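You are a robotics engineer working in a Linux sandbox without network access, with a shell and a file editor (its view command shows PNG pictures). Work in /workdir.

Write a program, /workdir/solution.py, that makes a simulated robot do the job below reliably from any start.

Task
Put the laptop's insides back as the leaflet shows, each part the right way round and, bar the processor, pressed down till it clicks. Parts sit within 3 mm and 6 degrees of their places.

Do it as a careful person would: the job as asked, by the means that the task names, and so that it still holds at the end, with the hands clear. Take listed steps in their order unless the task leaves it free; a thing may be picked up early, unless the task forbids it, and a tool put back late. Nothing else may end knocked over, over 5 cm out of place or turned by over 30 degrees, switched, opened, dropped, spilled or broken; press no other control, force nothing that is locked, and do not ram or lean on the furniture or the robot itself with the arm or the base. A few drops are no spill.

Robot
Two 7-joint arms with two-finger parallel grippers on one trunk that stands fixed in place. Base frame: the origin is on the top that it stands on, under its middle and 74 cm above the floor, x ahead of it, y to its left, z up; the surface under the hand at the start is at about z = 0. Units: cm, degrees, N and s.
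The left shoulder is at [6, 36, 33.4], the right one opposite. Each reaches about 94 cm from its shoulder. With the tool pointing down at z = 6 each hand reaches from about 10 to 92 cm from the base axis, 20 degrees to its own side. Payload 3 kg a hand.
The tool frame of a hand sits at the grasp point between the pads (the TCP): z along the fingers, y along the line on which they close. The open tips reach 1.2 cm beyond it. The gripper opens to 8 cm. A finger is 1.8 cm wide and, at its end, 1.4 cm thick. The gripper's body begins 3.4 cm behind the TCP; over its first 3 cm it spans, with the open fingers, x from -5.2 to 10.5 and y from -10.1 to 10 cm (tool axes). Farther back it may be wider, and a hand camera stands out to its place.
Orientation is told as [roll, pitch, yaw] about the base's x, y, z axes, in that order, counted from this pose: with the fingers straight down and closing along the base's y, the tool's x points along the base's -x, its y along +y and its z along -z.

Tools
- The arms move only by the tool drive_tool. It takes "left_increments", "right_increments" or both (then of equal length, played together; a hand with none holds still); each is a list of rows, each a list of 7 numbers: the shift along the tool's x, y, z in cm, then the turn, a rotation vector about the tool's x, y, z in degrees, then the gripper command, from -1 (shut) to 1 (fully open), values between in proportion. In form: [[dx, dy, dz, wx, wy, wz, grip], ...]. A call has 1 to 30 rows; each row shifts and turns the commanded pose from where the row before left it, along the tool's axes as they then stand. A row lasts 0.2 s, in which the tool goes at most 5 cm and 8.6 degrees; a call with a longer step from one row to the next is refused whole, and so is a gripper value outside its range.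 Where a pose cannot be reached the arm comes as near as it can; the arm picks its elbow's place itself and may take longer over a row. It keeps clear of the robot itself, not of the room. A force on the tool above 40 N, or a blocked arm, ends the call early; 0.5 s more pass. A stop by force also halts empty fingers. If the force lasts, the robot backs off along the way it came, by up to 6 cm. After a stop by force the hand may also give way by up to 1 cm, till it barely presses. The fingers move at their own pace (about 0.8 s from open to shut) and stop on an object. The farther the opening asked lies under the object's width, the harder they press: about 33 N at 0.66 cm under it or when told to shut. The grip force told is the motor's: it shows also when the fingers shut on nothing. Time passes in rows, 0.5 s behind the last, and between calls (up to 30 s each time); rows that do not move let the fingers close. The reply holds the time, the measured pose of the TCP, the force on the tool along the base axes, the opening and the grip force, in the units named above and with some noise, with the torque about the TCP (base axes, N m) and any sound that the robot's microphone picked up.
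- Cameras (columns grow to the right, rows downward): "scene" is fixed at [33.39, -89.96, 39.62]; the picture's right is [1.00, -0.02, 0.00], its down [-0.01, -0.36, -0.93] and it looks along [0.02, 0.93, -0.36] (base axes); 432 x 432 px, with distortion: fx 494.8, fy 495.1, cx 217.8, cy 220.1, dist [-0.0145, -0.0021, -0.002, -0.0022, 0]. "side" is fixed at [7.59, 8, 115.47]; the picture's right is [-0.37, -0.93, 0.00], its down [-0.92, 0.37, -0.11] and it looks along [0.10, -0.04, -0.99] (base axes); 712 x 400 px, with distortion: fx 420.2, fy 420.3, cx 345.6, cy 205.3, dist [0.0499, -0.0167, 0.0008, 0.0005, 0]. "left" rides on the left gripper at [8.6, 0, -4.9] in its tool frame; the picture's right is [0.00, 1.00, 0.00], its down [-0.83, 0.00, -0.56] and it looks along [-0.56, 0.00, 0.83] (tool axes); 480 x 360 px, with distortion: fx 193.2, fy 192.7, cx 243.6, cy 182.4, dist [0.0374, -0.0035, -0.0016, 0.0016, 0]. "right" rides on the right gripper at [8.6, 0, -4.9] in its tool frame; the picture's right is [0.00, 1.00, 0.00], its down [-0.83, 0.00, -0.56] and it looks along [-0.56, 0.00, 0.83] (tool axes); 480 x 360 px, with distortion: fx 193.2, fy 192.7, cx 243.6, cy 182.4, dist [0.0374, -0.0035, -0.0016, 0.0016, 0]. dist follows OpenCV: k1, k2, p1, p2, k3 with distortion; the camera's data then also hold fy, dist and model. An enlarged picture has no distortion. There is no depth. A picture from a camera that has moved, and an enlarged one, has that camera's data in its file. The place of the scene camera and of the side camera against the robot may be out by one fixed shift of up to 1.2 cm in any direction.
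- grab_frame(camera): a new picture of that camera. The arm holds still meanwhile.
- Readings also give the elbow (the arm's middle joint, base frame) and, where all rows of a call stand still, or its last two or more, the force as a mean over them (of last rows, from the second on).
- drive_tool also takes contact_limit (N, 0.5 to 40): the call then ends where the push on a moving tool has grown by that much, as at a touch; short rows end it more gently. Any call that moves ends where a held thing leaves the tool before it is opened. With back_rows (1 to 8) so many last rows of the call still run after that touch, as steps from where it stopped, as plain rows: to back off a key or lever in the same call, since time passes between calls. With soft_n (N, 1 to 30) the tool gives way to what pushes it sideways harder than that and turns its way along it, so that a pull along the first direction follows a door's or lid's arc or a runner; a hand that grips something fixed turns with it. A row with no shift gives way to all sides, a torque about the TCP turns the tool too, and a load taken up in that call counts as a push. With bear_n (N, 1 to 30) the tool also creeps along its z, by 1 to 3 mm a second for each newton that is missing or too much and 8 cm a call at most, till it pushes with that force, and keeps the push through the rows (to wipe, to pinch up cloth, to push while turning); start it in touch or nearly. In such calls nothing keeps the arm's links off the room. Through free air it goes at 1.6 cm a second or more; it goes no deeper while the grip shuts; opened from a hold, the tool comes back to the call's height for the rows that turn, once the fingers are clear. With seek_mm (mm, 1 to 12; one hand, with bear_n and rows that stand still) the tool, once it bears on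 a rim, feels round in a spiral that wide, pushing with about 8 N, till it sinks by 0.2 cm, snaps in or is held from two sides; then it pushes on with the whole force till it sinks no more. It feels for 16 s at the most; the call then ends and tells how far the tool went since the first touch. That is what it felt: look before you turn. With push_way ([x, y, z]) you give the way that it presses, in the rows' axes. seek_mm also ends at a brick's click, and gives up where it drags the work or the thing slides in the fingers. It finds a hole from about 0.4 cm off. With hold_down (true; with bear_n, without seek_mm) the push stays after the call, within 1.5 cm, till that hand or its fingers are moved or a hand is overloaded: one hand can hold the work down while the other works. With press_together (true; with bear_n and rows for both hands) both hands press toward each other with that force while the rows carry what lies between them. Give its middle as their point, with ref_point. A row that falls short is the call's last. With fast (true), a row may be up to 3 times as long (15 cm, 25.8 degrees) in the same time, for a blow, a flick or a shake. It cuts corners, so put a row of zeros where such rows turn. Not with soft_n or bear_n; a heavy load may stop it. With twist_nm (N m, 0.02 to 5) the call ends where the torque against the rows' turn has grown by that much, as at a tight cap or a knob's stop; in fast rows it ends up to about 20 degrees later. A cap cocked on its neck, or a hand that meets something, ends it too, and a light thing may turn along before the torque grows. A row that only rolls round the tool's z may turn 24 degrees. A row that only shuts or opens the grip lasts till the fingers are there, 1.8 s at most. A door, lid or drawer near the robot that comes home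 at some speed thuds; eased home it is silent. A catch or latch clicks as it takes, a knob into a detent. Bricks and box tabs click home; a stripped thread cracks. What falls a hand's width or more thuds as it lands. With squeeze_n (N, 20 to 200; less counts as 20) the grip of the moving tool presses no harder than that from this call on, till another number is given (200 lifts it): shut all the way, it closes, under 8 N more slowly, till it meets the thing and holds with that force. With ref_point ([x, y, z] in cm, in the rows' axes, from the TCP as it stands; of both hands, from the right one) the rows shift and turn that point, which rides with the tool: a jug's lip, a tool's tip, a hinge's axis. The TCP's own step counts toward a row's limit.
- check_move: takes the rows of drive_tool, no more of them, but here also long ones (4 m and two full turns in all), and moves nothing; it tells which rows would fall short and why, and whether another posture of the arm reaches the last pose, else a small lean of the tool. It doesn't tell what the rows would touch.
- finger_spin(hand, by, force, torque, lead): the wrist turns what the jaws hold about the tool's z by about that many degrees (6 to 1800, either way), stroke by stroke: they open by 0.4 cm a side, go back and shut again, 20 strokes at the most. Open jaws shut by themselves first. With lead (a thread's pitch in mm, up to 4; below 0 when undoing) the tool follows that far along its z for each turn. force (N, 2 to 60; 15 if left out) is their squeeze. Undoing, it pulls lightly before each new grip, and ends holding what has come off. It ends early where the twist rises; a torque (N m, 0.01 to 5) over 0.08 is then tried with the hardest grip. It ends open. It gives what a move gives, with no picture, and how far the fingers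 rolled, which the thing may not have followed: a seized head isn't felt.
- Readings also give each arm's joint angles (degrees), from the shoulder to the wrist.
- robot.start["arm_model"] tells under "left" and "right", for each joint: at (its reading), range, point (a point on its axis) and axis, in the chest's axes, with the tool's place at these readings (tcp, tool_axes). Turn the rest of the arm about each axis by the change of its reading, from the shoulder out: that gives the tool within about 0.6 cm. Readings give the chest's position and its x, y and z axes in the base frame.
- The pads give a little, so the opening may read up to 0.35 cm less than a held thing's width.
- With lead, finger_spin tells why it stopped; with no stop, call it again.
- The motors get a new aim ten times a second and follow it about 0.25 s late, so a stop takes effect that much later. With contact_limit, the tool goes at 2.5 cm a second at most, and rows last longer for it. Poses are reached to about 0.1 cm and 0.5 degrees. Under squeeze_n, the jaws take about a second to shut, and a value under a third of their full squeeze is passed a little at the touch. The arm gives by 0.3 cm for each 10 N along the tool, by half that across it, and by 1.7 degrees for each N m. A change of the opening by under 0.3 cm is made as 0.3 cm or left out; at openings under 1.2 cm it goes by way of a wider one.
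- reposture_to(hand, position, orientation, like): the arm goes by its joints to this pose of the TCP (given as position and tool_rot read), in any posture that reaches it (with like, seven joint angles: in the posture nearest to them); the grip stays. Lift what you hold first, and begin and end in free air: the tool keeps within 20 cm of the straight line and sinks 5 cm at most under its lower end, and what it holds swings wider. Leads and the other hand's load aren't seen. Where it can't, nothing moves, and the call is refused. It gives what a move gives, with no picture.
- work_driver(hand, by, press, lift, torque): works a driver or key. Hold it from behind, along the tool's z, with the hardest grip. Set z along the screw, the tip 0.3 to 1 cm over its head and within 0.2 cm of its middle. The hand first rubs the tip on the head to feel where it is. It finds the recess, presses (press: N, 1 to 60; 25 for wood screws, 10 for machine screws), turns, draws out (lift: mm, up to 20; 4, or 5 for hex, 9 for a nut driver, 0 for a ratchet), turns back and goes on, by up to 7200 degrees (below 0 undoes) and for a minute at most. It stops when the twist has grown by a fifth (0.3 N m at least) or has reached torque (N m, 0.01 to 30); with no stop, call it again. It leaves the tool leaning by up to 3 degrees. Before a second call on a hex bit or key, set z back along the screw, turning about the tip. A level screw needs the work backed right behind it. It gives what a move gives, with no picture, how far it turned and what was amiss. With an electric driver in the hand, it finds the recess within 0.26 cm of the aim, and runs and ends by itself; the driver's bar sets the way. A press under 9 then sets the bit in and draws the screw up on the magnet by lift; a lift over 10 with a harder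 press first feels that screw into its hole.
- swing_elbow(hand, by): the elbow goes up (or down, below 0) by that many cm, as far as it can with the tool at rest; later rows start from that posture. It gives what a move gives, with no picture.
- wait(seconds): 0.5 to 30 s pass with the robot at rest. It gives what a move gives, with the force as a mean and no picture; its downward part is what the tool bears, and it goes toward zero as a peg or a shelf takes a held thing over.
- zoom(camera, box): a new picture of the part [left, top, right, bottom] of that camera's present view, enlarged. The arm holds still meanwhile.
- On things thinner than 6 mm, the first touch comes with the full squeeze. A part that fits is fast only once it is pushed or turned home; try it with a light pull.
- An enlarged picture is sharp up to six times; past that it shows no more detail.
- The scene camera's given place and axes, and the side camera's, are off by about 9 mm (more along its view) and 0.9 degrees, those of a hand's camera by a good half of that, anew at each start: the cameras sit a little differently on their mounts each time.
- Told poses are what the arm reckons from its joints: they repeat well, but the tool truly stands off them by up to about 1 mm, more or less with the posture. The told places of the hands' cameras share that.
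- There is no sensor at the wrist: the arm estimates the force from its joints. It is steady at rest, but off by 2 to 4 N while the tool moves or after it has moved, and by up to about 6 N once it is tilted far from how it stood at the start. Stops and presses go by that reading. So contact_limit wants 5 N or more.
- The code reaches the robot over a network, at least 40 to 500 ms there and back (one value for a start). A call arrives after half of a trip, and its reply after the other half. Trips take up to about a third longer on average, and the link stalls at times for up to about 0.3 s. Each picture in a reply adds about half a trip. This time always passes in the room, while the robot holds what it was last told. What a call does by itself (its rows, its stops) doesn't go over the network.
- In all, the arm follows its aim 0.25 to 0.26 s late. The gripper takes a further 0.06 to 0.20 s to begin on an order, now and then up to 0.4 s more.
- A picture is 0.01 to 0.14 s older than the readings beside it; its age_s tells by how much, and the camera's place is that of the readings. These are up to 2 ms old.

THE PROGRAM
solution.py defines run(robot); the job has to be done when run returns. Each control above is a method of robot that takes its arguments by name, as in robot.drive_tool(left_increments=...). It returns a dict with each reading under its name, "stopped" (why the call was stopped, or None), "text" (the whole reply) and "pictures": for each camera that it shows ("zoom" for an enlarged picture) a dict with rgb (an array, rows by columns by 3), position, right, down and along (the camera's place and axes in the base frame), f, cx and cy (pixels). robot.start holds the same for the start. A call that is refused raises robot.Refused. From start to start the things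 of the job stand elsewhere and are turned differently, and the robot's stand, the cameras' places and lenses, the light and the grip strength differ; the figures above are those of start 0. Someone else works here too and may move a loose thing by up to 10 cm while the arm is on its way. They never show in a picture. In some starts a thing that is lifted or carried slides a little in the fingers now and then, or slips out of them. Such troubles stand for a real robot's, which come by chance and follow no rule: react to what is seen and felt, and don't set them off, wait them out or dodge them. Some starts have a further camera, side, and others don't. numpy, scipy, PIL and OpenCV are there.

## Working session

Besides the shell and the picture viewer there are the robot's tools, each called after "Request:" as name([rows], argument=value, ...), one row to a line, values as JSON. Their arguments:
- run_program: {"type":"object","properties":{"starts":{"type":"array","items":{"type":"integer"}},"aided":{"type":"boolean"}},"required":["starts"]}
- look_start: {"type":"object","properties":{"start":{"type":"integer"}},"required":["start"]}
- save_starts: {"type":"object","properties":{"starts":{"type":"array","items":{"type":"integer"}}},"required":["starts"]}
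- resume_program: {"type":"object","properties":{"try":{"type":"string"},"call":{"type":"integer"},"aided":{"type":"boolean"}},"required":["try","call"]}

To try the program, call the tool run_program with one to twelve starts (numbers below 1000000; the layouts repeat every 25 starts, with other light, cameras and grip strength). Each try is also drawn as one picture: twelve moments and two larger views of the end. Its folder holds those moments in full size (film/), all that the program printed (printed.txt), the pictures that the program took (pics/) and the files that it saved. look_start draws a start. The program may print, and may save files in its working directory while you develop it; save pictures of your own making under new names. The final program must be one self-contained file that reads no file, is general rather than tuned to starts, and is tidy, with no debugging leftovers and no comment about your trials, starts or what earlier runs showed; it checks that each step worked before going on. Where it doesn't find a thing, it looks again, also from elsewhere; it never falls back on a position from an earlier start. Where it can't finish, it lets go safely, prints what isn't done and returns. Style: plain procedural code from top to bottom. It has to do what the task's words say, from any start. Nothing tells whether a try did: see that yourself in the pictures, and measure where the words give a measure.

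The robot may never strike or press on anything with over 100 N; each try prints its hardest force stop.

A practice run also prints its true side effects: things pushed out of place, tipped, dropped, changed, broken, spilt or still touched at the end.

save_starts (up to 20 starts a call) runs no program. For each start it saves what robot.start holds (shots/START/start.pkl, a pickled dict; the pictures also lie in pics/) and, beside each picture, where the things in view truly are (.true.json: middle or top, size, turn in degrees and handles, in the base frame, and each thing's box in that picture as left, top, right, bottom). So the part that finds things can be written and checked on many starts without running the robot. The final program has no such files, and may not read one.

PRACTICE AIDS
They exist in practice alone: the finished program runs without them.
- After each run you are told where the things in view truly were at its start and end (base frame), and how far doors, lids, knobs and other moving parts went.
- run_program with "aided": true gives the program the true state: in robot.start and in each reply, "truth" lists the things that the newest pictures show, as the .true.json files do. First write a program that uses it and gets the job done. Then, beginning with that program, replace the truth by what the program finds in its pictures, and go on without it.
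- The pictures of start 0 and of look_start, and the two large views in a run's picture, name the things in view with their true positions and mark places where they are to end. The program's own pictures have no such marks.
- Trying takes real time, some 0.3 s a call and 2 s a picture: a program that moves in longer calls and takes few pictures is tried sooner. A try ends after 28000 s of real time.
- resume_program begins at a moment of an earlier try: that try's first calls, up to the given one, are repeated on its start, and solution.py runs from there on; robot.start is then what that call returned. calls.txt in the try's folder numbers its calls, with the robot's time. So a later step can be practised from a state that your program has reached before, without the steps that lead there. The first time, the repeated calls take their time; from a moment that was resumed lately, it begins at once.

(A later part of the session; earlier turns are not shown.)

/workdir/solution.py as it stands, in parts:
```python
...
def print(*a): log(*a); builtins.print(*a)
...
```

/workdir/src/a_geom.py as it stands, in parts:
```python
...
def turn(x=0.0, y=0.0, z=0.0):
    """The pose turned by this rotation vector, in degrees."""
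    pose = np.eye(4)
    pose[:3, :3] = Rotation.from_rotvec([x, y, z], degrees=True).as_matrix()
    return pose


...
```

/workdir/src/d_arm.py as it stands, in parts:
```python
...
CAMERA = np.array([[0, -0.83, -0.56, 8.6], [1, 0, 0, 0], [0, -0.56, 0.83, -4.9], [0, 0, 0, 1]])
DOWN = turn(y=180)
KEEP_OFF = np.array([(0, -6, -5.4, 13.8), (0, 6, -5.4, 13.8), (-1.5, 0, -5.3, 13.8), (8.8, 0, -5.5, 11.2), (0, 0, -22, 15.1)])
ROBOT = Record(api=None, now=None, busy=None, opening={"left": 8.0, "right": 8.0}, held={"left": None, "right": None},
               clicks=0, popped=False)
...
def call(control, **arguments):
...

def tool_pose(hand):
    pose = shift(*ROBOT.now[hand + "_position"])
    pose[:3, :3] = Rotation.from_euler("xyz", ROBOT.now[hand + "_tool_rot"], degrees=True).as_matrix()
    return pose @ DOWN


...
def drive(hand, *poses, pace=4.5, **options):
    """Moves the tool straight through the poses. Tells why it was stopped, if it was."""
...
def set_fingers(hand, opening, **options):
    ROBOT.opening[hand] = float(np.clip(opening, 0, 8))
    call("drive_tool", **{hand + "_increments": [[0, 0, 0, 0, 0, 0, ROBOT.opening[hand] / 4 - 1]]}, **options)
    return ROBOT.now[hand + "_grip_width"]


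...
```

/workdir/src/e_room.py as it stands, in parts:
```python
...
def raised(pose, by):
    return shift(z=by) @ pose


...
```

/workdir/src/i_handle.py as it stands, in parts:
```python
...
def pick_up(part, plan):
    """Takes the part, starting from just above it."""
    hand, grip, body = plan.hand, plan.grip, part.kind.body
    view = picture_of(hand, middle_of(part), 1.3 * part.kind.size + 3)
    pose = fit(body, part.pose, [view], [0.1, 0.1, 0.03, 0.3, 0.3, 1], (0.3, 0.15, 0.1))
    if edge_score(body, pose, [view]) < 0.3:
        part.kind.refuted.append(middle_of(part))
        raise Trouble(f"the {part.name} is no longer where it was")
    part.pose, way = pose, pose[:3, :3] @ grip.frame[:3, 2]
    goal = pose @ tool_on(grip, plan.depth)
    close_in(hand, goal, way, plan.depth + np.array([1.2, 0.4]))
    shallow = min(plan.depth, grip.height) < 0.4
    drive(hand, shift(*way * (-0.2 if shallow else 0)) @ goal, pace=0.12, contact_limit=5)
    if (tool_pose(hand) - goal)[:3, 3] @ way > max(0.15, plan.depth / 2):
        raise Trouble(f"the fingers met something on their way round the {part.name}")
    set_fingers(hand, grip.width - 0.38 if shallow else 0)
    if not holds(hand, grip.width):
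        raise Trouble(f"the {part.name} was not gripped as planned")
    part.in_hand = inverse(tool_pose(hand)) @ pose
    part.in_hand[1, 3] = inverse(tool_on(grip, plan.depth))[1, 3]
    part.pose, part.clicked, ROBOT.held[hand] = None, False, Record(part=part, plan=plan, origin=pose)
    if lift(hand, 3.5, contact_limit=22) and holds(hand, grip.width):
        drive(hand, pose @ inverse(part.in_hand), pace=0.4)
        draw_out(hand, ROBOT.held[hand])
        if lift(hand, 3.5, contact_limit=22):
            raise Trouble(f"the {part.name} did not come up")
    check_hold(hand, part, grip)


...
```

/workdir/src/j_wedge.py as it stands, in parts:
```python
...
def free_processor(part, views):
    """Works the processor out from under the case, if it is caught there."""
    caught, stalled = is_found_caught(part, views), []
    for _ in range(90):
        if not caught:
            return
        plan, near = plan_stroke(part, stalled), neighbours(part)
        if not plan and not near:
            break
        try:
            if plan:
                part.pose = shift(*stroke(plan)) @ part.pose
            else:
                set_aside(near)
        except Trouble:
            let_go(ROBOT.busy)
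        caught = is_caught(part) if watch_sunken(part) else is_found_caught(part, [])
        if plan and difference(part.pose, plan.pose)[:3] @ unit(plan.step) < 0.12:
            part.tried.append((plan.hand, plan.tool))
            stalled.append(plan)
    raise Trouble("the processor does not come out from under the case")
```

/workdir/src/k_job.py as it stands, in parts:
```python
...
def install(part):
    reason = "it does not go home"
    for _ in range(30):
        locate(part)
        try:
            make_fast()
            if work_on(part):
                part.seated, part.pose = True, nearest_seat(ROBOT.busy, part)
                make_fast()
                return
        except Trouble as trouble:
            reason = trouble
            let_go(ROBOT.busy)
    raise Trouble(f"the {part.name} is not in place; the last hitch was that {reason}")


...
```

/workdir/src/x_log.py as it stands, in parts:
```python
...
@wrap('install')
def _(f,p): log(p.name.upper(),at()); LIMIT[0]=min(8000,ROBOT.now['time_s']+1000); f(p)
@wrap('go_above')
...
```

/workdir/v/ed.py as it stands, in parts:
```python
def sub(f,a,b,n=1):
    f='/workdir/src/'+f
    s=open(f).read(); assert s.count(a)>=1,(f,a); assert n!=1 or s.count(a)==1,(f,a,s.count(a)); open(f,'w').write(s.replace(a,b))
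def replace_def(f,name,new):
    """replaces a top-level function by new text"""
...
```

```bash
cd /workdir && sed -n 217,224p runs/038_start406/calls.txt | cut -c1-260; sed -n 468,473p runs/038_start404/calls.txt | cut -c1-260; sed -n 549,554p runs/038_start412/calls.txt | cut -c1-260; cat src/a_geom.py | sed -n 17,70p
```

```text
217 293.3 s drive_tool
218 294.4 s drive_tool
219 296.7 s drive_tool
220 297.7 s drive_tool
221 298.5 s drive_tool
222 298.7 s zoom
223 300.1 s drive_tool
224 301.2 s drive_tool
468 714.4 s drive_tool
469 716.6 s drive_tool
470 717.6 s drive_tool
471 719.7 s drive_tool
472 719.8 s zoom
473 720.2 s check_move
549 880.4 s drive_tool
550 883.1 s drive_tool
551 884.3 s drive_tool
552 885.6 s drive_tool
553 886.6 s drive_tool
554 888.9 s drive_tool
UP = np.array([0.0, 0.0, 1.0])


# ---------------------------------------------------------------- geometry

def unit(v):
    return v / np.maximum(np.linalg.norm(v, axis=-1, keepdims=True), 1e-9)


def dot(a, b):
    return np.sum(a * b, axis=-1)


def shift(x=0.0, y=0.0, z=0.0):
    pose = np.eye(4)
    pose[:3, 3] = x, y, z
    return pose


def turn(x=0.0, y=0.0, z=0.0):
    """The pose turned by this rotation vector, in degrees."""
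    pose = np.eye(4)
    pose[:3, :3] = Rotation.from_rotvec([x, y, z], degrees=True).as_matrix()
    return pose


def inverse(pose):
    return np.linalg.inv(pose)


def apply(pose, points):
    return np.asarray(points, float) @ pose[:3, :3].T + pose[:3, 3]


def rotation_of(pose):
    return Rotation.from_matrix(pose[:3, :3]).as_rotvec(degrees=True)


def nudged(pose, step):
    """The pose shifted by step[:3] and turned about its own origin by step[3:], in base axes."""
    result = turn(*step[3:]) @ pose
    result[:3, 3] = pose[:3, 3] + step[:3]
    return result


def difference(pose, start):
    """The step that nudges start to pose."""
    return np.r_[pose[:3, 3] - start[:3, 3], rotation_of(pose @ inverse(start))]


def gap(pose, other):
    """Distance and angle between two poses."""
    step = difference(pose, other)
    return np.linalg.norm(step[:3]), np.linalg.norm(step[3:])
```

```bash
cd /workdir && grep -n "set_fingers" src/[a-w]*.py && python3 - <<'P'
import sys
sys.path.insert(0,'v')
from ed import *
replace_def('d_arm.py','set_fingers','''def set_fingers(hand, opening):
    """Opens or shuts the fingers. Tells why that was stopped, if it was."""
    ROBOT.opening[hand] = float(np.clip(opening, 0, 8))
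    return call("drive_tool", **{hand + "_increments": [[0, 0, 0, 0, 0, 0, ROBOT.opening[hand] / 4 - 1]]})["stopped"]
''')
sub('i_handle.py','''    set_fingers(hand, grip.width - 0.38 if shallow else 0)
''','''    if set_fingers(hand, grip.width - 0.38 if shallow else 0):  # the fingertips scrape the ground
        drive(hand, raised(tool_pose(hand), 0.04))
        set_fingers(hand, ROBOT.opening[hand])
''')
sub('d_arm.py','''def tool_pose(hand):''','''def tries(count):
    """Counts off the tries at a step, for as long as there is time."""
    return (number for number in range(count) if ROBOT.now["time_s"] < PATIENCE)


def tool_pose(hand):''')
sub('d_arm.py','''DOWN = turn(y=180)
''','''DOWN = turn(y=180)
PATIENCE = 10000  # seconds, after which no new try is begun
''')
sub('k_job.py','for _ in range(30):','for _ in tries(30):')
sub('j_wedge.py','for _ in range(90):','for _ in tries(90):')
sub('x_log.py',"LIMIT[0]=min(8000,ROBOT.now['time_s']+1000)","LIMIT[0]=min(8000,ROBOT.now['time_s']+1500)")
P
sed -n 70,147p src/a_geom.py; cat src/c_fit.py
```

```text
src/d_arm.py:136:def set_fingers(hand, opening, **options):
src/i_handle.py:87:    set_fingers(hand, grip.width - 0.38 if shallow else 0)
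src/i_handle.py:117:    set_fingers(hand, ROBOT.now[hand + "_grip_width"] + 0.7)
src/i_handle.py:158:            set_fingers(hand, ROBOT.now[hand + "_grip_width"] + 0.5)
    return np.linalg.norm(step[:3]), np.linalg.norm(step[3:])


def tilt_of(pose):
    return np.degrees(np.arccos(np.clip(pose[2, 2], -1, 1)))


# ---------------------------------------------------------------- shapes

def box(x0, x1, y0, y1, z0, z1, colour):
    """A solid is its corners and its colour. One without colour only hides and blocks."""
    return np.array([(x, y, z) for x in (x0, x1) for y in (y0, y1) for z in (z0, z1)], float), colour


def slab(x, y, width, depth, z0, z1, colour):
    return box(x - width / 2, x + width / 2, y - depth / 2, y + depth / 2, z0, z1, colour)


def rod(start, end, radius, colour):
    start, end = np.array(start, float), np.array(end, float)
    along = unit(end - start)
    across = unit(np.cross(along, [0.0, 1.0, 0.0] if abs(along[2]) > 0.9 else UP))
    angles = np.arange(16)[:, None] * np.pi / 8
    ring = radius * (np.cos(angles) * across + np.sin(angles) * np.cross(along, across))
    return np.r_[start + ring, end + ring], colour


def disc(x, y, radius, z0, z1, colour):
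    return rod((x, y, z0), (x, y, z1), radius, colour)


def prism(outline, z0, z1, colour):
    return np.array([(x, y, z) for x, y in outline for z in (z0, z1)], float), colour


def joined(*solids):
    return np.concatenate([corners for corners, _ in solids]), None


def shape(solids):
    """Faces and edges of a set of convex solids."""
    planes, owner, ends, sides = [], [], [], []
    for index, (corners, _) in enumerate(solids):
        hull = ConvexHull(corners)
        _, first, face = np.unique(np.round(hull.equations, 5), axis=0, return_index=True, return_inverse=True)
        face = face.ravel() + len(planes)
        planes += list(hull.equations[first])
        owner += [index] * len(first)
        for a, triangle in enumerate(hull.simplices):
            for k, b in enumerate(hull.neighbors[a]):
                if face[a] < face[b]:
                    ends.append(corners[np.delete(triangle, k)])
                    sides.append((face[a], face[b]))
    owner = np.array(owner)
    corners = np.concatenate([corners for corners, _ in solids])
    colours = np.array([colour or (np.nan,) * 3 for _, colour in solids], float)
    rounding = np.array([min(0.1 * np.ptp(corners, axis=0).min(), 0.12) for corners, _ in solids])
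    return Record(solids=solids, rounding=rounding[owner], planes=np.array(planes), owner=owner, ends=np.array(ends),
                  sides=np.array(sides), first=np.searchsorted(owner, np.arange(len(solids))), colours=colours[owner],
                  corners=corners, low=corners.min(0), high=corners.max(0))


def cast(body, origins, rays):
    """How far each ray goes till it meets the body, and which face it meets (-1 for none)."""
    rays = np.broadcast_to(rays, np.broadcast_shapes(np.shape(origins), np.shape(rays)))
    if len(rays) * len(body.planes) > 4e5:
        halves = zip(np.array_split(np.broadcast_to(origins, rays.shape), 2), np.array_split(rays, 2))
        return tuple(map(np.concatenate, zip(*[cast(body, *half) for half in halves])))
    normals = body.planes[:, :3].T.astype(np.float32)
    slope = rays.astype(np.float32) @ normals
    slope[np.abs(slope) < 1e-7] = 1e-7
    crossing = -(np.float32(origins) @ normals + np.float32(body.planes[:, 3])) / slope
    entering = np.where(slope < 0, crossing, -np.inf)
    near = np.maximum.reduceat(entering, body.first, axis=1)
    far = np.minimum.reduceat(np.where(slope > 0, crossing, np.inf), body.first, axis=1)
    near[(near > far) | (far < 0)] = np.inf
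    face = np.where(body.owner == near.argmin(1)[:, None], entering, -np.inf).argmax(1)
    depth = near.min(1)
# ---------------------------------------------------------------- fitting shapes to pictures

MOUNT = {"left": np.eye(4), "right": np.eye(4)}  # how each hand camera sits, against its told place
WHITE_BALANCE = {"left": np.ones(3), "right": np.ones(3)}


def view_of(picture, hand):
    told = np.eye(4)
    axes = np.array([picture["right"], picture["down"], picture["along"]], float).T
    told[:3, :3] = Rotation.from_matrix(axes).as_matrix()
    told[:3, 3] = picture["position"]
    return Record(rgb=np.uint8(picture["rgb"]), told=told, hand=hand, f=picture["f"],
                  centre=np.array([picture["cx"], picture["cy"]]), flattened={}, hiding=[])


def camera_of(view):
    return view.told @ MOUNT[view.hand]


def project(view, points):
    local = apply(inverse(camera_of(view)), points)
    return view.centre + view.f * local[..., :2] / np.maximum(local[..., 2:], 0.1)


def in_picture(view, pixels, margin=2):
    return np.all((pixels > margin) & (pixels < np.array(view.rgb.shape[1::-1]) - 1 - margin), axis=-1)


def colours_at(view, pixels, blur):
    blurred = cv2.GaussianBlur(np.float32(view.rgb), (0, 0), max(blur, 0.7))
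    found = cv2.remap(blurred, np.float32(pixels), None, cv2.INTER_LINEAR, borderMode=cv2.BORDER_REPLICATE)
    return found * np.float32(WHITE_BALANCE[view.hand])


def is_shiny(colour):
    return np.all(colour == STEEL, axis=-1) | np.all(colour == CHROME, axis=-1)


def likeness(seen, colour):
    """0 to 1: whether a face of this colour can look so, allowing for shade and sheen."""
    light, own_light = seen.mean(-1, keepdims=True), colour.mean(-1, keepdims=True)
    hue, own_hue = (seen - light) / np.maximum(light + 25, 75), (colour - own_light) / (own_light + 25)
    palest = np.where(np.all(colour == YELLOW, axis=-1), 0.62, 0.4)  # the table itself is a pale yellow
    depth = np.clip(dot(hue, own_hue) / (dot(own_hue, own_hue) + 1e-4), palest, 1.35)
    shiny = is_shiny(colour)
    hue_off = np.linalg.norm(hue - depth[..., None] * own_hue, axis=-1)
    hue_off = np.maximum(hue_off - np.where(shiny, 0.16, 0.05 + 0.1 * np.linalg.norm(own_hue, axis=-1)), 0) / 0.08
    light_off = np.abs(np.log((light + 20) / (own_light + 20))[..., 0] + 0.1)
    light_off = np.maximum(light_off - np.where(shiny, 0.7, 0.4), 0) / 0.2
    return np.nan_to_num(np.exp(-0.5 * (hue_off ** 2 + light_off ** 2)), nan=1.0)


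def unhidden(view, points):
    """Which points the camera sees past the things that are known to stand in its way."""
    eye = camera_of(view)[:3, 3]
    free = in_picture(view, project(view, points))
    for body, pose in view.hiding:
        if free.any():
            origin = apply(inverse(pose), eye)
            free[free] = cast(body, origin, apply(inverse(pose), points[free]) - origin)[0] > 0.995
    return free


def outline(body, eye, spacing, sidestep):
    """Points on the edges that show from the eye, with the colours on either side."""
    facing = body.planes[:, :3] @ eye + body.planes[:, 3] > 0
    a, b = body.sides.T
    sharp = dot(body.planes[a, :3], body.planes[b, :3]) < 0.65
    shown = np.where(sharp, facing[a] | facing[b], facing[a] != facing[b]) & np.isfinite(body.colours[a, 0])
    span = body.ends[:, 1] - body.ends[:, 0]
    length = np.linalg.norm(span, axis=1)
    count = np.where(shown, np.ceil(np.sqrt(length * np.minimum(length, 3.0)) / spacing), 0).astype(int)
    edge = np.repeat(np.arange(len(count)), count)
    share = (np.arange(len(edge)) - (np.cumsum(count) - count)[edge] + 0.5) / count[edge]
    points = body.ends[edge, 0] + share[:, None] * span[edge]
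    across = unit(np.cross(points - eye, span[edge]))
    faces = np.stack([cast(body, eye, points + side * sidestep * across - eye)[1] for side in (-1, 1)], 1)
    own = np.where(sharp[edge, None], (faces == a[edge, None]) | (faces == b[edge, None]),
                   (faces >= 0) & (body.owner[faces] == body.owner[a[edge], None]))
    colours = np.where(faces[..., None] >= 0, body.colours[faces], np.nan)
    normals = body.planes[faces, :3]
    contrast = np.linalg.norm(colours[:, 0] - colours[:, 1], axis=1) / 70
    contrast += 0.3 * np.linalg.norm(normals[:, 0] - normals[:, 1], axis=1)
    weight = np.clip(np.nan_to_num(contrast, nan=1.0), 0, 1) * np.minimum(length[edge] / spacing, 1)
    slant_a, slant_b = dot(body.planes[a[edge], :3], across), dot(body.planes[b[edge], :3], across)
    inset = (sharp & (facing[a] != facing[b]))[edge] * body.rounding[a[edge]] * np.maximum(np.abs(slant_a + slant_b) - 1, 0)
    points -= (inset * np.sign(slant_a + slant_b))[:, None] * across
    keep = own.any(1) & (weight > 0.05) & ~np.any((faces >= 0) & np.isnan(colours[..., 0]), axis=1)
    return Record(points=points[keep], across=across[keep], along=unit(span[edge])[keep], edge=edge[keep],
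                  colours=colours[keep], weight=weight[keep])


STEPS = np.arange(-15, 16)
SHAPE_DOUBT = 0.02


def edge_matches(body, pose, view, reach):
    """For points on the body's edges: the steps in colour that lie across them, within reach."""
    camera = camera_of(view)
    eye = apply(inverse(pose), camera[:3, 3])
    pixel = np.linalg.norm(eye) / view.f
    spacing = np.linalg.norm(body.high - body.low) ** 0.5 * (0.06 + 0.12 * reach)
    edges = outline(body, eye, spacing, max(1.2 * pixel, reach / 12))
    points = apply(pose, edges.points)
    seen = unhidden(view, points)
    if seen.sum() < 3:
        return None
    points, colours, weight = points[seen], edges.colours[seen], edges.weight[seen]
    pixels = project(view, points)
    along = unit(project(view, points + 0.01 * edges.along[seen] @ pose[:3, :3].T) - pixels)
    normal = along[:, ::-1] * [1, -1]
    normal *= np.sign(dot(normal, project(view, points + 0.01 * edges.across[seen] @ pose[:3, :3].T) - pixels))[:, None]
    local = apply(inverse(camera), points)
    scale = view.f / local[:, 2]
    stride = max(reach / 12 / pixel, 0.7)
    line = pixels[:, None] + stride * STEPS[:, None] * normal[:, None]
    lines = [line + k * 1.5 * max(stride, 1.2) * along[:, None] for k in (-1, 0, 1)]
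    taps = np.split(colours_at(view, np.concatenate(lines), 0.6 * stride), 3)
    profile = sum(taps) / 3
    level = np.log(profile + 25)
    rise = level[:, 2:] - level[:, :-2]
    size = np.linalg.norm(rise, axis=-1)
    slant = np.linalg.norm(np.log(taps[2] + 25) - np.log(taps[0] + 25), axis=-1)[:, 3:-3] * stride / max(stride, 1.2)
    before, peak, after = size[:, 1:-3], size[:, 2:-2], size[:, 3:-1]
    offset = STEPS[3:-3] + 0.5 * np.clip((before - after) / np.minimum(before + after - 2 * peak, -1e-6), -1, 1)
    strength = (peak > before) * (peak >= after) * peak ** 2 / (peak ** 2 + 0.06 ** 2 + 2 * slant ** 2)
    strength *= 0.75 + 0.25 * peak / (peak + 0.2)
    strength *= 0.25 + 0.75 * likeness(profile[:, :-6], colours[:, :1]) * likeness(profile[:, 6:], colours[:, 1:])
    expected = np.log(colours[:, 1] + 25) - np.log(colours[:, 0] + 25)
    sure = (np.linalg.norm(expected, axis=1) > 0.45) & ~is_shiny(colours).any(1)
    strength[sure[:, None] & (dot(rise[:, 2:-2], expected[:, None]) < 0)] *= 0.15
    strength *= in_picture(view, line[:, 3:-3])
    pull = np.c_[normal, -dot(normal, local[:, :2]) / local[:, 2]]
    base_pull = pull @ camera[:3, :3].T
    return Record(offset=offset * (stride / scale)[:, None], strength=strength, weight=weight, stride=stride / scale,
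                  by_pose=np.c_[base_pull, np.radians(np.cross(points - pose[:3, 3], base_pull))],
                  by_mount=-np.c_[pull, np.radians(np.cross(local, pull))],
                  share=weight.sum() / edges.weight.sum(), edge=edges.edge[seen], pixels=pixels, normal=normal)


def all_matches(body, pose, views, reach):
    found = [match for match in (edge_matches(body, pose, view, reach) for view in views) if match]
    for index, match in enumerate(found):
        match.group = match.edge + index * len(body.ends)
    return found and Record(**{key: np.concatenate([np.atleast_1d(vars(match)[key]) for match in found])
                               for key in vars(found[0])})


def best_step(match, slopes, stiffness, centre):
    """Random search for the step that brings most edge points onto steps in the picture."""
    table = np.maximum(match.strength, 0.7 * maximum_filter1d(match.strength, 3, axis=1))
    table = np.maximum(table, 0.3 * maximum_filter1d(match.strength, 5, axis=1)) * match.weight[:, None]
    table = np.pad(table, ((0, 0), (1, 1))).astype(np.float32)
    rate = np.float32(slopes / match.stride[:, None])
    middle = table.shape[1] // 2
    spread = np.linalg.inv(stiffness + (rate.T * match.weight) @ rate / match.weight.sum() / 9)
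    best = np.zeros(slopes.shape[1])
    for count in (900, 400, 300):
        steps = np.r_[[best], RANDOM.multivariate_normal(best, spread, count)]
        index = np.clip(np.float32(steps) @ rate.T + middle + 0.5, 0, 2 * middle).astype(int)
        score = table[np.arange(len(table)), index].sum(1) / match.weight.sum()
        score -= 0.01 * dot((steps - centre) @ stiffness, steps - centre)
        top = steps[np.argsort(-score)[:25]]
        best, spread = top[0], 0.6 * np.cov(top.T) + 0.05 * spread
    return best


def polished_step(match, slopes, stiffness, centre, step):
    """Robust least squares on the nearest steps in the picture. No edge counts as surer than the shape itself."""
    for width in (2.0, 1.5, 1.5, 1.2, 1.2):
        miss = (match.offset - (slopes @ step)[:, None]) / (width * match.stride[:, None])
        claim = match.strength * np.exp(-0.5 * miss ** 2)
        nearest = np.arange(len(claim)), claim.argmax(1)
        weight = match.weight * claim[nearest] / (4 * match.stride) ** 2
        weight /= 1 + np.bincount(match.group, weight)[match.group] * SHAPE_DOUBT ** 2
        step = np.linalg.solve((slopes.T * weight) @ slopes + stiffness,
                               slopes.T @ (weight * match.offset[nearest]) + stiffness @ centre)
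    return step


def fit(body, start, views, doubt, reaches=(0.6, 0.3, 0.15)):
    """The pose near start that suits the views. Doubt is how far off start may be: 3 shifts, 3 turns."""
    stiffness = np.diag(1 / np.square(doubt)) if np.ndim(doubt) == 1 else np.linalg.inv(doubt)
    pose = start
    for reach in reaches:
        match = all_matches(body, pose, views, reach)
        if not match:
            break
        centre = difference(start, pose)
        step = best_step(match, match.by_pose, stiffness, centre) if reach > 0.2 else np.zeros(6)
        pose = nudged(pose, polished_step(match, match.by_pose, stiffness, centre, step))
    return pose


def edge_score(body, pose, views, slack=0.04):
    """0 to 1: how much of the body's outline the views show where the pose puts it."""
    match = all_matches(body, pose, views, 4 * slack)
    if not match or match.share.sum() < 0.3:
        return 0.0
    claim = match.strength * np.exp(-0.5 * (match.offset / np.maximum(slack, match.stride)[:, None]) ** 2)
    return float(np.average(claim.max(1), weights=match.weight))


def face_colours(body, pose, views):
    """For spots on the faces that the views show: their own colours and those that are seen."""
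    own, seen = [np.zeros((0, 3))], [np.zeros((0, 3))]
    for view in views:
        eye = apply(inverse(pose), camera_of(view)[:3, 3])
        rays = RANDOM.uniform(body.low, body.high, (600, 3)) - eye
        depth, faces = cast(body, eye, rays)
        coloured = (faces >= 0) & np.isfinite(body.colours[faces, 0])
        points = apply(pose, eye + rays[coloured] * depth[coloured, None])
        shown = unhidden(view, points)
        if shown.any():
            own.append(body.colours[faces[coloured]][shown])
            seen.append(colours_at(view, project(view, points[shown])[None], 0.7)[0])
    return np.concatenate(own), np.concatenate(seen)


def colour_score(body, pose, views):
    """0 to 1: whether each of the body's colours shows where the pose puts it."""
    own, seen = face_colours(body, pose, views)
    alike = likeness(seen, own)
    groups = [alike[np.all(own == colour, axis=1)] for colour in np.unique(own, axis=0)]
    if len(own) < 100:
        return 0.0
    return float(np.exp(np.average([np.log(group.mean() + 0.01) for group in groups],
                                   weights=[np.clip(len(group) / len(own) - 0.012, 0, 0.02) for group in groups])))


def evidence(body, pose, views):
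    """0 to 1: how sure it is that the views show the body at the pose."""
    pixel = max(np.linalg.norm(camera_of(view)[:3, 3] - pose[:3, 3]) / view.f for view in views)
    return edge_score(body, pose, views, max(0.05, pixel)) * colour_score(body, pose, views)


def calibrate_mount(hand, body, rough, pairs):
    """Fits the mount of a hand camera, together with the pose of a body on the table, to pairs of views from several sides."""
    MOUNT[hand], views, seen = np.eye(4), sum(pairs, []), []
    spots = np.array([(x, y, 0) for x in (-8, 8) for y in (-6, 6)])
    for pair in pairs:
        sight = pair[0].told[:3, 2]
        poses = [fit(body, shift(*depth * sight) @ rough, pair, [1, 1, 1, 1, 1, 1], (3, 1.5, 0.8, 0.4)) for depth in (0, 1.5, -1.5)]
        seen.append(apply(inverse(pair[0].told) @ max(poses, key=lambda pose: edge_score(body, pose, pair, 0.1)), spots))

    def misses(step):
        found = [apply(pair[0].told @ nudged(np.eye(4), step[6:]), points) for pair, points in zip(pairs, seen)]
        return np.r_[np.ravel(found - apply(nudged(shift(z=-rough[2, 3]) @ rough, step[:6]), spots)), 10 * step[2], 0.05 * step[6:]]

    step = least_squares(misses, np.zeros(12), loss="soft_l1", f_scale=0.05).x
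    pose, MOUNT[hand] = nudged(shift(z=-rough[2, 3]) @ rough, step[:6]), nudged(np.eye(4), step[6:])
    stiffness = np.diag(1 / np.square([1, 1, 0.005, 2, 2, 2, 1, 1, 1, 2, 2, 2]))
    for reach in (0.7, 0.5, 0.3, 0.2, 0.15, 0.12, 0.12, 0.12):
        match = all_matches(body, pose, views, reach)
        centre = np.r_[0, 0, -pose[2, 3], np.zeros(9)]
        step = polished_step(match, np.c_[match.by_pose, match.by_mount], stiffness, centre, np.zeros(12))
        pose = nudged(pose, step[:6])
        MOUNT[hand] = MOUNT[hand] @ shift(*step[6:9]) @ turn(*step[9:])
    return pose
```

```bash
cd /workdir && v/build log && rm -rf old/src_1345 && cp -r src old/src_1345 && python3 - <<'P'
import ast,builtins
src=open('/workdir/solution.py').read(); t=ast.parse(src)
defined={n.name for n in ast.walk(t) if isinstance(n,(ast.FunctionDef,ast.ClassDef))}|{n.id for n in ast.walk(t) if isinstance(n,ast.Name) and isinstance(n.ctx,ast.Store)}|{a.arg for n in ast.walk(t) if isinstance(n,ast.arguments) for a in n.args+[x for x in (n.vararg,n.kwarg) if x]}|{(a.asname or a.name) for n in ast.walk(t) if isinstance(n,(ast.Import,ast.ImportFrom)) for a in n.names}|set(dir(builtins))|{n.name for n in ast.walk(t) if isinstance(n,ast.ExceptHandler)}
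print({n.id for n in ast.walk(t) if isinstance(n,ast.Name)}-defined)
P
```

```text
set()
```

Request:
run_program(starts=[500,501,502,503,504,505,506,507,508,509], aided=false)

```text
start 500: the program ran to its end; ended at 1027 s after 806 calls; force stops 0; side effects: none; picture: runs/040_start500/film.png
truly, at the start (base frame, cm): processor middle [22.9, -0.1, 0.8], turned -69.0 degrees; main board middle [55.4, 33.0, 1.4], turned -177.0 degrees; cooling fan middle [24.3, 43.0, 1.2], turned 67.0 degrees; hard drive middle [12.0, 21.6, 0.4], turned -71.0 degrees; flat battery middle [46.4, -33.1, 1.1], turned 103.0 degrees; speaker middle [37.6, -19.4, 0.8], turned -97.0 degrees; speaker middle [38.9, -22.7, 1.4], turned -90.0 degrees; lid hinge middle [29.0, -22.0, 0.8], turned 137.0 degrees; lid hinge middle [39.0, -44.3, 0.6], turned -171.0 degrees; power jack middle [42.0, 20.9, 1.6], turned -178.0 degrees; port board middle [33.3, -31.7, 1.3], turned -97.0 degrees; memory stick middle [24.6, -20.0, 1.0], turned -90.0 degrees; memory stick middle [24.6, -30.2, 1.0], turned -90.0 degrees; radio card middle [31.4, -25.0, 1.0], turned -90.0 degrees; coin cell middle [34.8, -36.7, 0.4], turned -94.0 degrees; heat sink middle [36.2, 52.3, 1.0], turned -142.0 degrees
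truly, at the end (base frame, cm): processor middle [42.8, 7.3, 2.3], turned -90.0 degrees; main board middle [41.2, 2.5, 2.4], turned -90.0 degrees; cooling fan middle [38.4, 16.2, 1.9], turned -90.0 degrees; hard drive middle [30.1, 12.1, 1.8], turned -90.0 degrees; flat battery middle [30.1, -0.5, 1.8], turned -90.0 degrees; speaker middle [29.6, 18.3, 1.9], turned -90.0 degrees; speaker middle [29.6, -10.3, 1.9], turned -90.0 degrees; lid hinge middle [45.8, 16.6, 2.0], turned 90.0 degrees; lid hinge middle [45.8, -9.2, 2.0], turned -90.0 degrees; power jack middle [42.0, -10.6, 2.0], turned -90.0 degrees; port board middle [37.2, -10.0, 1.9], turned -90.0 degrees; memory stick middle [38.4, -2.1, 2.3], turned -90.0 degrees; memory stick middle [44.0, -2.1, 2.3], turned -90.0 degrees; radio card middle [37.7, 8.5, 2.3], turned -90.0 degrees; coin cell middle [37.6, 3.7, 2.3], turned -13.0 degrees; heat sink middle [42.8, 11.4, 2.5], turned -91.0 degrees
All parts are in place.

start 501: the program ran to its end; ended at 3595 s after 2156 calls; force stops 6, the hardest at 41 N; side effects: none; picture: runs/040_start501/film.png
truly, at the start (base frame, cm): processor middle [37.9, -2.5, 1.1], turned 0.0 degrees; main board middle [33.4, 46.8, 1.0], turned -178.0 degrees; cooling fan middle [19.5, 30.6, 0.7], turned -35.0 degrees; hard drive middle [34.5, 31.7, 0.6], turned -69.0 degrees; flat battery middle [53.6, -29.0, 1.0], turned 21.0 degrees; speaker middle [38.9, -22.5, 1.4], turned -90.0 degrees; speaker middle [40.9, -29.3, 0.8], turned -90.0 degrees; lid hinge middle [23.0, -17.3, 1.2], turned 7.0 degrees; lid hinge middle [19.5, -44.6, 0.6], turned -171.0 degrees; power jack middle [46.7, 17.4, 0.9], turned 85.0 degrees; port board middle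 [31.4, -36.5, 1.3], turned -90.0 degrees; memory stick middle [24.6, -25.0, 1.0], turned -90.0 degrees; memory stick middle [24.6, -36.0, 1.0], turned -88.0 degrees; radio card middle [37.7, -33.6, 1.0], turned -104.0 degrees; coin cell middle [35.4, -40.5, 0.4], turned -88.0 degrees; heat sink middle [15.0, 7.4, 0.9], turned -133.0 degrees
truly, at the end (base frame, cm): processor middle [42.8, 2.3, 2.3], turned -90.0 degrees; main board middle [41.2, -2.5, 2.4], turned -90.0 degrees; cooling fan middle [38.4, 11.2, 1.9], turned -90.0 degrees; hard drive middle [30.1, 7.1, 1.8], turned -90.0 degrees; flat battery middle [30.1, -5.5, 1.8], turned -90.0 degrees; speaker middle [29.6, -15.3, 1.9], turned -90.0 degrees; speaker middle [29.6, 13.3, 1.9], turned 90.0 degrees; lid hinge middle [45.8, -14.2, 2.0], turned 90.0 degrees; lid hinge middle [45.8, 11.6, 2.0], turned -90.0 degrees; power jack middle [42.0, -15.6, 2.0], turned -90.0 degrees; port board middle [37.2, -15.0, 1.9], turned -90.0 degrees; memory stick middle [44.0, -7.1, 2.3], turned -90.0 degrees; memory stick middle [38.4, -7.1, 2.3], turned -90.0 degrees; radio card middle [37.7, 3.5, 2.3], turned -90.0 degrees; coin cell middle [37.6, -1.3, 2.3], turned 168.0 degrees; heat sink middle [42.8, 6.4, 2.5], turned -91.0 degrees
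All parts are in place.

start 502: the program ran to its end; ended at 1608 s after 1265 calls; force stops 9, the hardest at 42 N; side effects: none; picture: runs/040_start502/film.png
truly, at the start (base frame, cm): processor middle [42.4, -31.4, 1.0], turned 97.0 degrees; main board middle [46.9, 18.1, 1.7], turned 108.0 degrees; cooling fan middle [17.5, -25.0, 0.6], turned -175.0 degrees; hard drive middle [12.7, -6.2, 0.4], turned -62.0 degrees; flat battery middle [50.2, -40.8, 1.2], turned 92.0 degrees; speaker middle [38.9, -37.5, 1.4], turned -90.0 degrees; speaker middle [40.7, -46.5, 0.8], turned -100.0 degrees; lid hinge middle [14.8, -57.2, 0.6], turned -54.0 degrees; lid hinge middle [25.3, -56.8, 0.8], turned -152.0 degrees; power jack middle [19.4, -0.9, 0.6], turned -92.0 degrees; port board middle [40.3, -54.6, 1.3], turned -105.0 degrees; memory stick middle [24.6, -40.0, 1.0], turned -90.0 degrees; memory stick middle [24.6, -50.2, 1.0], turned -90.0 degrees; radio card middle [31.5, -43.6, 0.9], turned -95.0 degrees; coin cell middle [33.1, -55.2, 0.4], turned -83.0 degrees; heat sink middle [19.0, 28.7, 0.9], turned 11.0 degrees
truly, at the end (base frame, cm): processor middle [42.7, -12.7, 2.3], turned -90.0 degrees; main board middle [41.2, -17.5, 2.4], turned -90.0 degrees; cooling fan middle [38.4, -3.8, 1.9], turned -90.0 degrees; hard drive middle [30.1, -7.9, 1.8], turned -90.0 degrees; flat battery middle [30.1, -20.5, 1.8], turned -90.0 degrees; speaker middle [29.6, -30.3, 1.9], turned -90.0 degrees; speaker middle [29.6, -1.7, 1.9], turned -90.0 degrees; lid hinge middle [45.8, -29.2, 2.0], turned 90.0 degrees; lid hinge middle [45.8, -3.4, 2.0], turned -90.0 degrees; power jack middle [42.0, -30.6, 2.0], turned -90.0 degrees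; port board middle [37.2, -30.0, 1.9], turned -90.0 degrees; memory stick middle [44.1, -22.1, 2.3], turned -90.0 degrees; memory stick middle [38.5, -22.1, 2.3], turned -90.0 degrees; radio card middle [37.6, -11.5, 2.3], turned -91.0 degrees; coin cell middle [37.6, -16.3, 2.3], turned 27.0 degrees; heat sink middle [42.8, -8.5, 2.5], turned -90.0 degrees
All parts are in place.

start 503: the program ran to its end; ended at 2672 s after 1453 calls; force stops 2, the hardest at 40 N; side effects: none; picture: runs/040_start503/film.png
truly, at the start (base frame, cm): processor middle [41.5, -10.5, 1.1], turned 5.0 degrees; main board middle [50.6, 16.9, 1.7], turned 14.0 degrees; cooling fan middle [17.0, -20.4, 0.6], turned 120.0 degrees; hard drive middle [20.4, -6.9, 0.9], turned -59.0 degrees; flat battery middle [51.0, -51.1, 1.0], turned -88.0 degrees; speaker middle [38.9, -37.5, 1.4], turned -90.0 degrees; speaker middle [39.7, -42.6, 1.4], turned -86.0 degrees; lid hinge middle [43.8, -49.8, 1.2], turned 166.0 degrees; lid hinge middle [17.6, -50.1, 0.6], turned -137.0 degrees; power jack middle [17.1, 16.2, 0.6], turned -128.0 degrees; port board middle [30.6, -51.5, 1.3], turned -89.0 degrees; memory stick middle [24.6, -40.0, 1.0], turned -90.0 degrees; memory stick middle [24.6, -50.2, 1.0], turned -90.0 degrees; radio card middle [38.1, -49.0, 1.0], turned -106.0 degrees; coin cell middle [31.6, -56.1, 0.9], turned -84.0 degrees; heat sink middle [16.2, 5.9, 0.9], turned -54.0 degrees
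truly, at the end (base frame, cm): processor middle [42.8, -12.7, 2.3], turned -90.0 degrees; main board middle [41.2, -17.5, 2.4], turned -90.0 degrees; cooling fan middle [38.4, -3.8, 1.9], turned -90.0 degrees; flat battery middle [30.1, -20.5, 1.8], turned -90.0 degrees; speaker middle [29.6, -30.3, 1.9], turned -90.0 degrees; speaker middle [29.6, -1.7, 1.9], turned -90.0 degrees; lid hinge middle [45.8, -29.2, 2.0], turned -90.0 degrees; lid hinge middle [45.8, -3.4, 2.0], turned 90.0 degrees; power jack middle [42.0, -30.6, 2.0], turned -89.0 degrees; port board middle [37.2, -30.0, 1.9], turned -90.0 degrees; memory stick middle [44.1, -22.1, 2.3], turned -90.0 degrees; memory stick middle [38.5, -22.1, 2.3], turned -90.0 degrees; radio card middle [37.7, -11.5, 2.3], turned -90.0 degrees; coin cell middle [37.6, -16.3, 2.3], turned -170.0 degrees; heat sink middle [42.8, -8.5, 2.5], turned -90.0 degrees; battery cell middle [25.9, -67.5, 1.5], turned 90.0 degrees
All parts are in place.

start 504: the program ran to its end; ended at 1450 s after 1043 calls; force stops 1, the hardest at 40 N; side effects: none; picture: runs/040_start504/film.png
truly, at the start (base frame, cm): processor middle [25.6, -20.7, 1.1], turned -116.0 degrees; main board middle [51.0, 31.4, 1.6], turned -96.0 degrees; cooling fan middle [21.2, -12.4, 1.1], turned 64.0 degrees; hard drive middle [22.2, 27.0, 1.0], turned 29.0 degrees; flat battery middle [52.7, -42.3, 1.0], turned -59.0 degrees; speaker middle [38.9, -27.5, 1.4], turned -90.0 degrees; speaker middle [38.8, -34.5, 0.8], turned -92.0 degrees; lid hinge middle [47.9, -29.9, 1.4], turned 10.0 degrees; lid hinge middle [32.3, -30.0, 1.3], turned -157.0 degrees; power jack middle [30.3, 17.8, 0.8], turned -32.0 degrees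; port board middle [31.4, -41.5, 1.3], turned -90.0 degrees; memory stick middle [24.6, -30.0, 1.0], turned -90.0 degrees; memory stick middle [24.6, -40.2, 1.0], turned -90.0 degrees; radio card middle [31.4, -35.0, 1.0], turned -90.0 degrees; coin cell middle [35.9, -47.3, 0.4], turned -72.0 degrees; heat sink middle [14.7, 1.7, 0.9], turned 57.0 degrees
truly, at the end (base frame, cm): processor middle [42.8, -2.7, 2.3], turned -90.0 degrees; main board middle [41.2, -7.5, 2.4], turned -90.0 degrees; cooling fan middle [38.4, 6.2, 1.9], turned -90.0 degrees; hard drive middle [30.1, 2.1, 1.8], turned -90.0 degrees; flat battery middle [30.1, -10.5, 1.8], turned -90.0 degrees; speaker middle [29.6, -20.3, 1.9], turned -90.0 degrees; speaker middle [29.6, 8.3, 1.9], turned -90.0 degrees; lid hinge middle [45.8, 6.6, 2.0], turned 90.0 degrees; lid hinge middle [45.8, -19.2, 2.0], turned -90.0 degrees; power jack middle [42.0, -20.6, 2.0], turned -90.0 degrees; port board middle [37.2, -20.0, 1.9], turned -90.0 degrees; memory stick middle [44.0, -12.1, 2.3], turned -90.0 degrees; memory stick middle [38.4, -12.1, 2.3], turned -90.0 degrees; radio card middle [37.7, -1.5, 2.3], turned -90.0 degrees; coin cell middle [37.6, -6.3, 2.3], turned -141.0 degrees; heat sink middle [42.8, 1.5, 2.5], turned -90.0 degrees
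All parts are in place.

start 505: the program ran to its end; ended at 5617 s after 2682 calls; force stops 4, the hardest at 40 N; side effects: none; picture: runs/040_start505/film.png
truly, at the start (base frame, cm): processor middle [34.4, -19.4, 1.1], turned 171.0 degrees; main board middle [45.9, 23.5, 1.7], turned -90.0 degrees; cooling fan middle [38.2, 36.9, 0.7], turned 86.0 degrees; hard drive middle [27.9, 36.4, 0.6], turned 63.0 degrees; flat battery middle [53.6, -40.1, 0.9], turned 98.0 degrees; speaker middle [40.5, -29.2, 0.8], turned -91.0 degrees; speaker middle [38.9, -32.7, 1.4], turned -90.0 degrees; lid hinge middle [35.0, -51.6, 0.6], turned -10.0 degrees; lid hinge middle [7.7, -23.7, 0.6], turned 24.0 degrees; power jack middle [54.8, 22.2, 0.6], turned -36.0 degrees; port board middle [37.9, -39.1, 1.3], turned -106.0 degrees; memory stick middle [24.6, -30.0, 1.0], turned -90.0 degrees; memory stick middle [24.6, -40.2, 1.0], turned -90.0 degrees; radio card middle [31.3, -35.1, 1.0], turned -98.0 degrees; coin cell middle [41.4, -47.2, 0.4], turned -83.0 degrees; heat sink middle [20.0, 5.2, 1.4], turned -73.0 degrees
truly, at the end (base frame, cm): processor middle [42.7, -2.7, 2.3], turned -90.0 degrees; main board middle [41.2, -7.5, 2.4], turned -90.0 degrees; cooling fan middle [38.4, 6.2, 1.9], turned -90.0 degrees; hard drive middle [30.1, 2.1, 1.8], turned -90.0 degrees; flat battery middle [30.1, -10.5, 1.8], turned -90.0 degrees; speaker middle [29.6, -20.3, 1.9], turned -90.0 degrees; speaker middle [29.6, 8.3, 1.9], turned 90.0 degrees; lid hinge middle [45.8, -19.2, 2.0], turned 90.0 degrees; lid hinge middle [45.8, 6.6, 2.0], turned -90.0 degrees; power jack middle [42.0, -20.6, 2.0], turned -90.0 degrees; port board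 middle [37.2, -20.0, 1.9], turned -90.0 degrees; memory stick middle [38.5, -12.1, 2.3], turned -90.0 degrees; memory stick middle [44.1, -12.1, 2.3], turned -90.0 degrees; radio card middle [37.6, -1.5, 2.3], turned -90.0 degrees; coin cell middle [37.6, -6.3, 2.3], turned -33.0 degrees; heat sink middle [42.8, 1.5, 2.5], turned -91.0 degrees
All parts are in place.

start 506: the program ran to its end; ended at 1254 s after 847 calls; force stops 3, the hardest at 40 N; side effects: none; picture: runs/040_start506/film.png
truly, at the start (base frame, cm): processor middle [22.6, -23.1, 0.8], turned -50.0 degrees; main board middle [48.7, 16.3, 1.7], turned 134.0 degrees; cooling fan middle [24.4, 16.1, 1.4], turned 175.0 degrees; hard drive middle [14.2, -17.3, 0.4], turned -109.0 degrees; flat battery middle [58.6, -46.7, 0.5], turned 96.0 degrees; speaker middle [37.3, -39.2, 1.0], turned -86.0 degrees; speaker middle [38.9, -42.7, 1.4], turned -90.0 degrees; lid hinge middle [50.8, -20.9, 0.6], turned 28.0 degrees; lid hinge middle [8.9, -51.3, 0.6], turned -13.0 degrees; power jack middle [25.1, 23.2, 0.8], turned 85.0 degrees; port board middle [31.4, -51.5, 1.3], turned -90.0 degrees; memory stick middle [24.6, -40.0, 1.0], turned -90.0 degrees; memory stick middle [24.6, -50.2, 1.0], turned -90.0 degrees; radio card middle [37.7, -49.1, 1.0], turned -115.0 degrees; coin cell middle [28.1, -57.0, 0.4], turned -92.0 degrees; heat sink middle [16.8, 6.9, 1.1], turned 16.0 degrees
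truly, at the end (base frame, cm): processor middle [42.7, -12.7, 2.3], turned -90.0 degrees; main board middle [41.2, -17.5, 2.4], turned -90.0 degrees; cooling fan middle [38.4, -3.8, 1.9], turned -90.0 degrees; hard drive middle [30.1, -7.9, 1.8], turned -90.0 degrees; flat battery middle [30.1, -20.5, 1.8], turned -90.0 degrees; speaker middle [29.6, -30.3, 1.9], turned 90.0 degrees; speaker middle [29.6, -1.7, 1.9], turned 90.0 degrees; lid hinge middle [45.8, -3.4, 2.0], turned 90.0 degrees; lid hinge middle [45.8, -29.2, 2.0], turned 90.0 degrees; power jack middle [42.0, -30.6, 2.0], turned -90.0 degrees; port board middle [37.2, -30.0, 1.9], turned -90.0 degrees; memory stick middle [44.1, -22.1, 2.3], turned -90.0 degrees; memory stick middle [38.5, -22.1, 2.3], turned -90.0 degrees; radio card middle [37.7, -11.5, 2.3], turned -90.0 degrees; coin cell middle [37.6, -16.3, 2.3], turned 113.0 degrees; heat sink middle [42.8, -8.5, 2.5], turned -91.0 degrees
All parts are in place.

start 507: the program ran to its end; ended at 1279 s after 880 calls; force stops 0; side effects: none; picture: runs/040_start507/film.png
truly, at the start (base frame, cm): processor middle [53.1, -38.4, 0.3], turned -61.0 degrees; main board middle [45.9, 23.5, 1.7], turned -90.0 degrees; cooling fan middle [20.3, 18.8, 1.0], turned 148.0 degrees; hard drive middle [9.6, 21.2, 0.4], turned 20.0 degrees; flat battery middle [41.8, -53.8, 0.5], turned -166.0 degrees; speaker middle [38.9, -27.5, 1.4], turned -90.0 degrees; speaker middle [39.8, -34.4, 0.8], turned -96.0 degrees; lid hinge middle [18.7, -17.5, 0.6], turned 128.0 degrees; lid hinge middle [49.8, -37.5, 1.4], turned 87.0 degrees; power jack middle [61.4, 25.1, 0.6], turned 32.0 degrees; port board middle [31.4, -41.5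, 1.3], turned -90.0 degrees; memory stick middle [24.6, -30.0, 1.0], turned -90.0 degrees; memory stick middle [24.6, -40.2, 1.0], turned -90.0 degrees; radio card middle [31.7, -35.1, 1.0], turned -95.0 degrees; coin cell middle [32.9, -46.8, 0.7], turned -85.0 degrees; heat sink middle [35.1, 21.7, 1.4], turned -90.0 degrees
truly, at the end (base frame, cm): processor middle [42.7, -2.7, 2.3], turned -90.0 degrees; main board middle [41.2, -7.5, 2.4], turned -90.0 degrees; cooling fan middle [38.4, 6.2, 1.9], turned -90.0 degrees; hard drive middle [30.1, 2.1, 1.8], turned -90.0 degrees; flat battery middle [30.1, -10.5, 1.8], turned -90.0 degrees; speaker middle [29.6, 8.3, 1.9], turned -90.0 degrees; speaker middle [29.6, -20.3, 1.9], turned -90.0 degrees; lid hinge middle [45.8, -19.2, 2.0], turned -90.0 degrees; lid hinge middle [45.8, 6.6, 2.0], turned -90.0 degrees; power jack middle [42.0, -20.6, 2.0], turned -90.0 degrees; port board middle [37.2, -20.0, 1.9], turned -90.0 degrees; memory stick middle [44.0, -12.1, 2.3], turned -91.0 degrees; memory stick middle [38.4, -12.1, 2.3], turned -90.0 degrees; radio card middle [37.7, -1.5, 2.3], turned -90.0 degrees; coin cell middle [37.6, -6.3, 2.3], turned 54.0 degrees; heat sink middle [42.8, 1.5, 2.5], turned -90.0 degrees
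All parts are in place.

start 508: the program ran to its end; ended at 3417 s after 1900 calls; force stops 2, the hardest at 45 N; side effects: none; picture: runs/040_start508/film.png
truly, at the start (base frame, cm): processor middle [34.5, -11.6, 1.1], turned 153.0 degrees; main board middle [55.4, 32.3, 1.4], turned 122.0 degrees; cooling fan middle [18.1, 6.5, 0.6], turned -82.0 degrees; hard drive middle [20.3, 28.9, 0.9], turned 62.0 degrees; flat battery middle [47.4, -29.0, 1.3], turned -90.0 degrees; speaker middle [38.9, -22.5, 1.4], turned -90.0 degrees; speaker middle [38.9, -26.3, 1.1], turned -96.0 degrees; lid hinge middle [23.2, -14.5, 1.2], turned 156.0 degrees; lid hinge middle [58.5, -36.3, 0.6], turned -117.0 degrees; power jack middle [49.5, 16.7, 0.6], turned -178.0 degrees; port board middle [38.6, -32.0, 0.7], turned -90.0 degrees; memory stick middle [24.5, -25.3, 1.0], turned -90.0 degrees; memory stick middle [24.6, -34.8, 1.0], turned -92.0 degrees; radio card middle [31.4, -30.0, 1.0], turned -90.0 degrees; coin cell middle [36.5, -41.8, 0.4], turned -97.0 degrees; heat sink middle [40.6, 30.1, 1.2], turned 84.0 degrees
truly, at the end (base frame, cm): processor middle [50.2, -7.5, 0.8], turned 137.0 degrees; main board middle [41.1, -2.5, 2.4], turned -90.0 degrees; cooling fan middle [18.1, 6.5, 0.6], turned -82.0 degrees; hard drive middle [20.3, 28.9, 0.9], turned 62.0 degrees; flat battery middle [47.4, -29.0, 1.3], turned -90.0 degrees; speaker middle [38.9, -22.5, 1.4], turned -90.0 degrees; speaker middle [38.9, -26.3, 1.1], turned -96.0 degrees; lid hinge middle [23.2, -14.5, 1.2], turned 156.0 degrees; lid hinge middle [58.5, -36.3, 0.6], turned -117.0 degrees; power jack middle [49.5, 16.7, 0.6], turned -178.0 degrees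; port board middle [38.6, -32.0, 0.7], turned -90.0 degrees; memory stick middle [24.5, -25.3, 1.0], turned -90.0 degrees; memory stick middle [24.6, -34.8, 1.0], turned -92.0 degrees; radio card middle [31.4, -30.0, 1.0], turned -90.0 degrees; coin cell middle [36.5, -41.8, 0.4], turned -97.0 degrees; heat sink middle [40.6, 30.1, 1.2], turned 84.0 degrees
Stopped: the processor was not found
Not done: processor, cooling fan, heat sink, coin cell, radio card, memory stick, memory stick, lid hinge, lid hinge, port board, power jack, speaker, speaker, flat battery, hard drive

start 509: the program ran to its end; ended at 2156 s after 1351 calls; force stops 3, the hardest at 40 N; side effects: none; picture: runs/040_start509/film.png
truly, at the start (base frame, cm): processor middle [41.8, 11.4, 1.1], turned -125.0 degrees; main board middle [45.9, 33.5, 1.7], turned -90.0 degrees; cooling fan middle [21.8, 34.6, 1.1], turned 158.0 degrees; hard drive middle [44.1, 52.3, 0.4], turned -131.0 degrees; flat battery middle [51.2, -36.1, 0.7], turned -118.0 degrees; speaker middle [40.0, -18.9, 1.1], turned -90.0 degrees; speaker middle [38.9, -22.7, 1.4], turned -90.0 degrees; lid hinge middle [41.0, -46.2, 0.6], turned -173.0 degrees; lid hinge middle [34.5, -15.0, 0.8], turned -92.0 degrees; power jack middle [31.1, 51.0, 0.6], turned -22.0 degrees; port board middle [36.2, -30.1, 1.0], turned -75.0 degrees; memory stick middle [24.6, -20.0, 1.0], turned -90.0 degrees; memory stick middle [24.6, -30.2, 1.0], turned -90.0 degrees; radio card middle [31.4, -25.0, 1.0], turned -90.0 degrees; coin cell middle [27.7, -37.1, 0.4], turned -108.0 degrees; heat sink middle [26.4, 14.0, 1.3], turned -11.0 degrees
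truly, at the end (base frame, cm): processor middle [42.8, 7.3, 2.3], turned -91.0 degrees; main board middle [41.2, 2.5, 2.4], turned -90.0 degrees; cooling fan middle [38.4, 16.2, 1.9], turned -90.0 degrees; hard drive middle [30.1, 12.1, 1.8], turned -90.0 degrees; flat battery middle [30.1, -0.5, 1.8], turned -90.0 degrees; speaker middle [29.6, 18.3, 1.9], turned 90.0 degrees; speaker middle [29.6, -10.3, 1.9], turned -90.0 degrees; lid hinge middle [45.8, -9.2, 2.0], turned 90.0 degrees; lid hinge middle [45.8, 16.6, 2.0], turned -90.0 degrees; power jack middle [42.0, -10.6, 2.0], turned -90.0 degrees; port board middle [37.2, -10.0, 1.9], turned -90.0 degrees; memory stick middle [44.0, -2.1, 2.3], turned -90.0 degrees; memory stick middle [38.4, -2.1, 2.3], turned -90.0 degrees; radio card middle [37.7, 8.5, 2.3], turned -90.0 degrees; coin cell middle [37.6, 3.7, 2.3], turned -66.0 degrees; heat sink middle [42.8, 11.4, 2.5], turned -90.0 degrees
All parts are in place.
```

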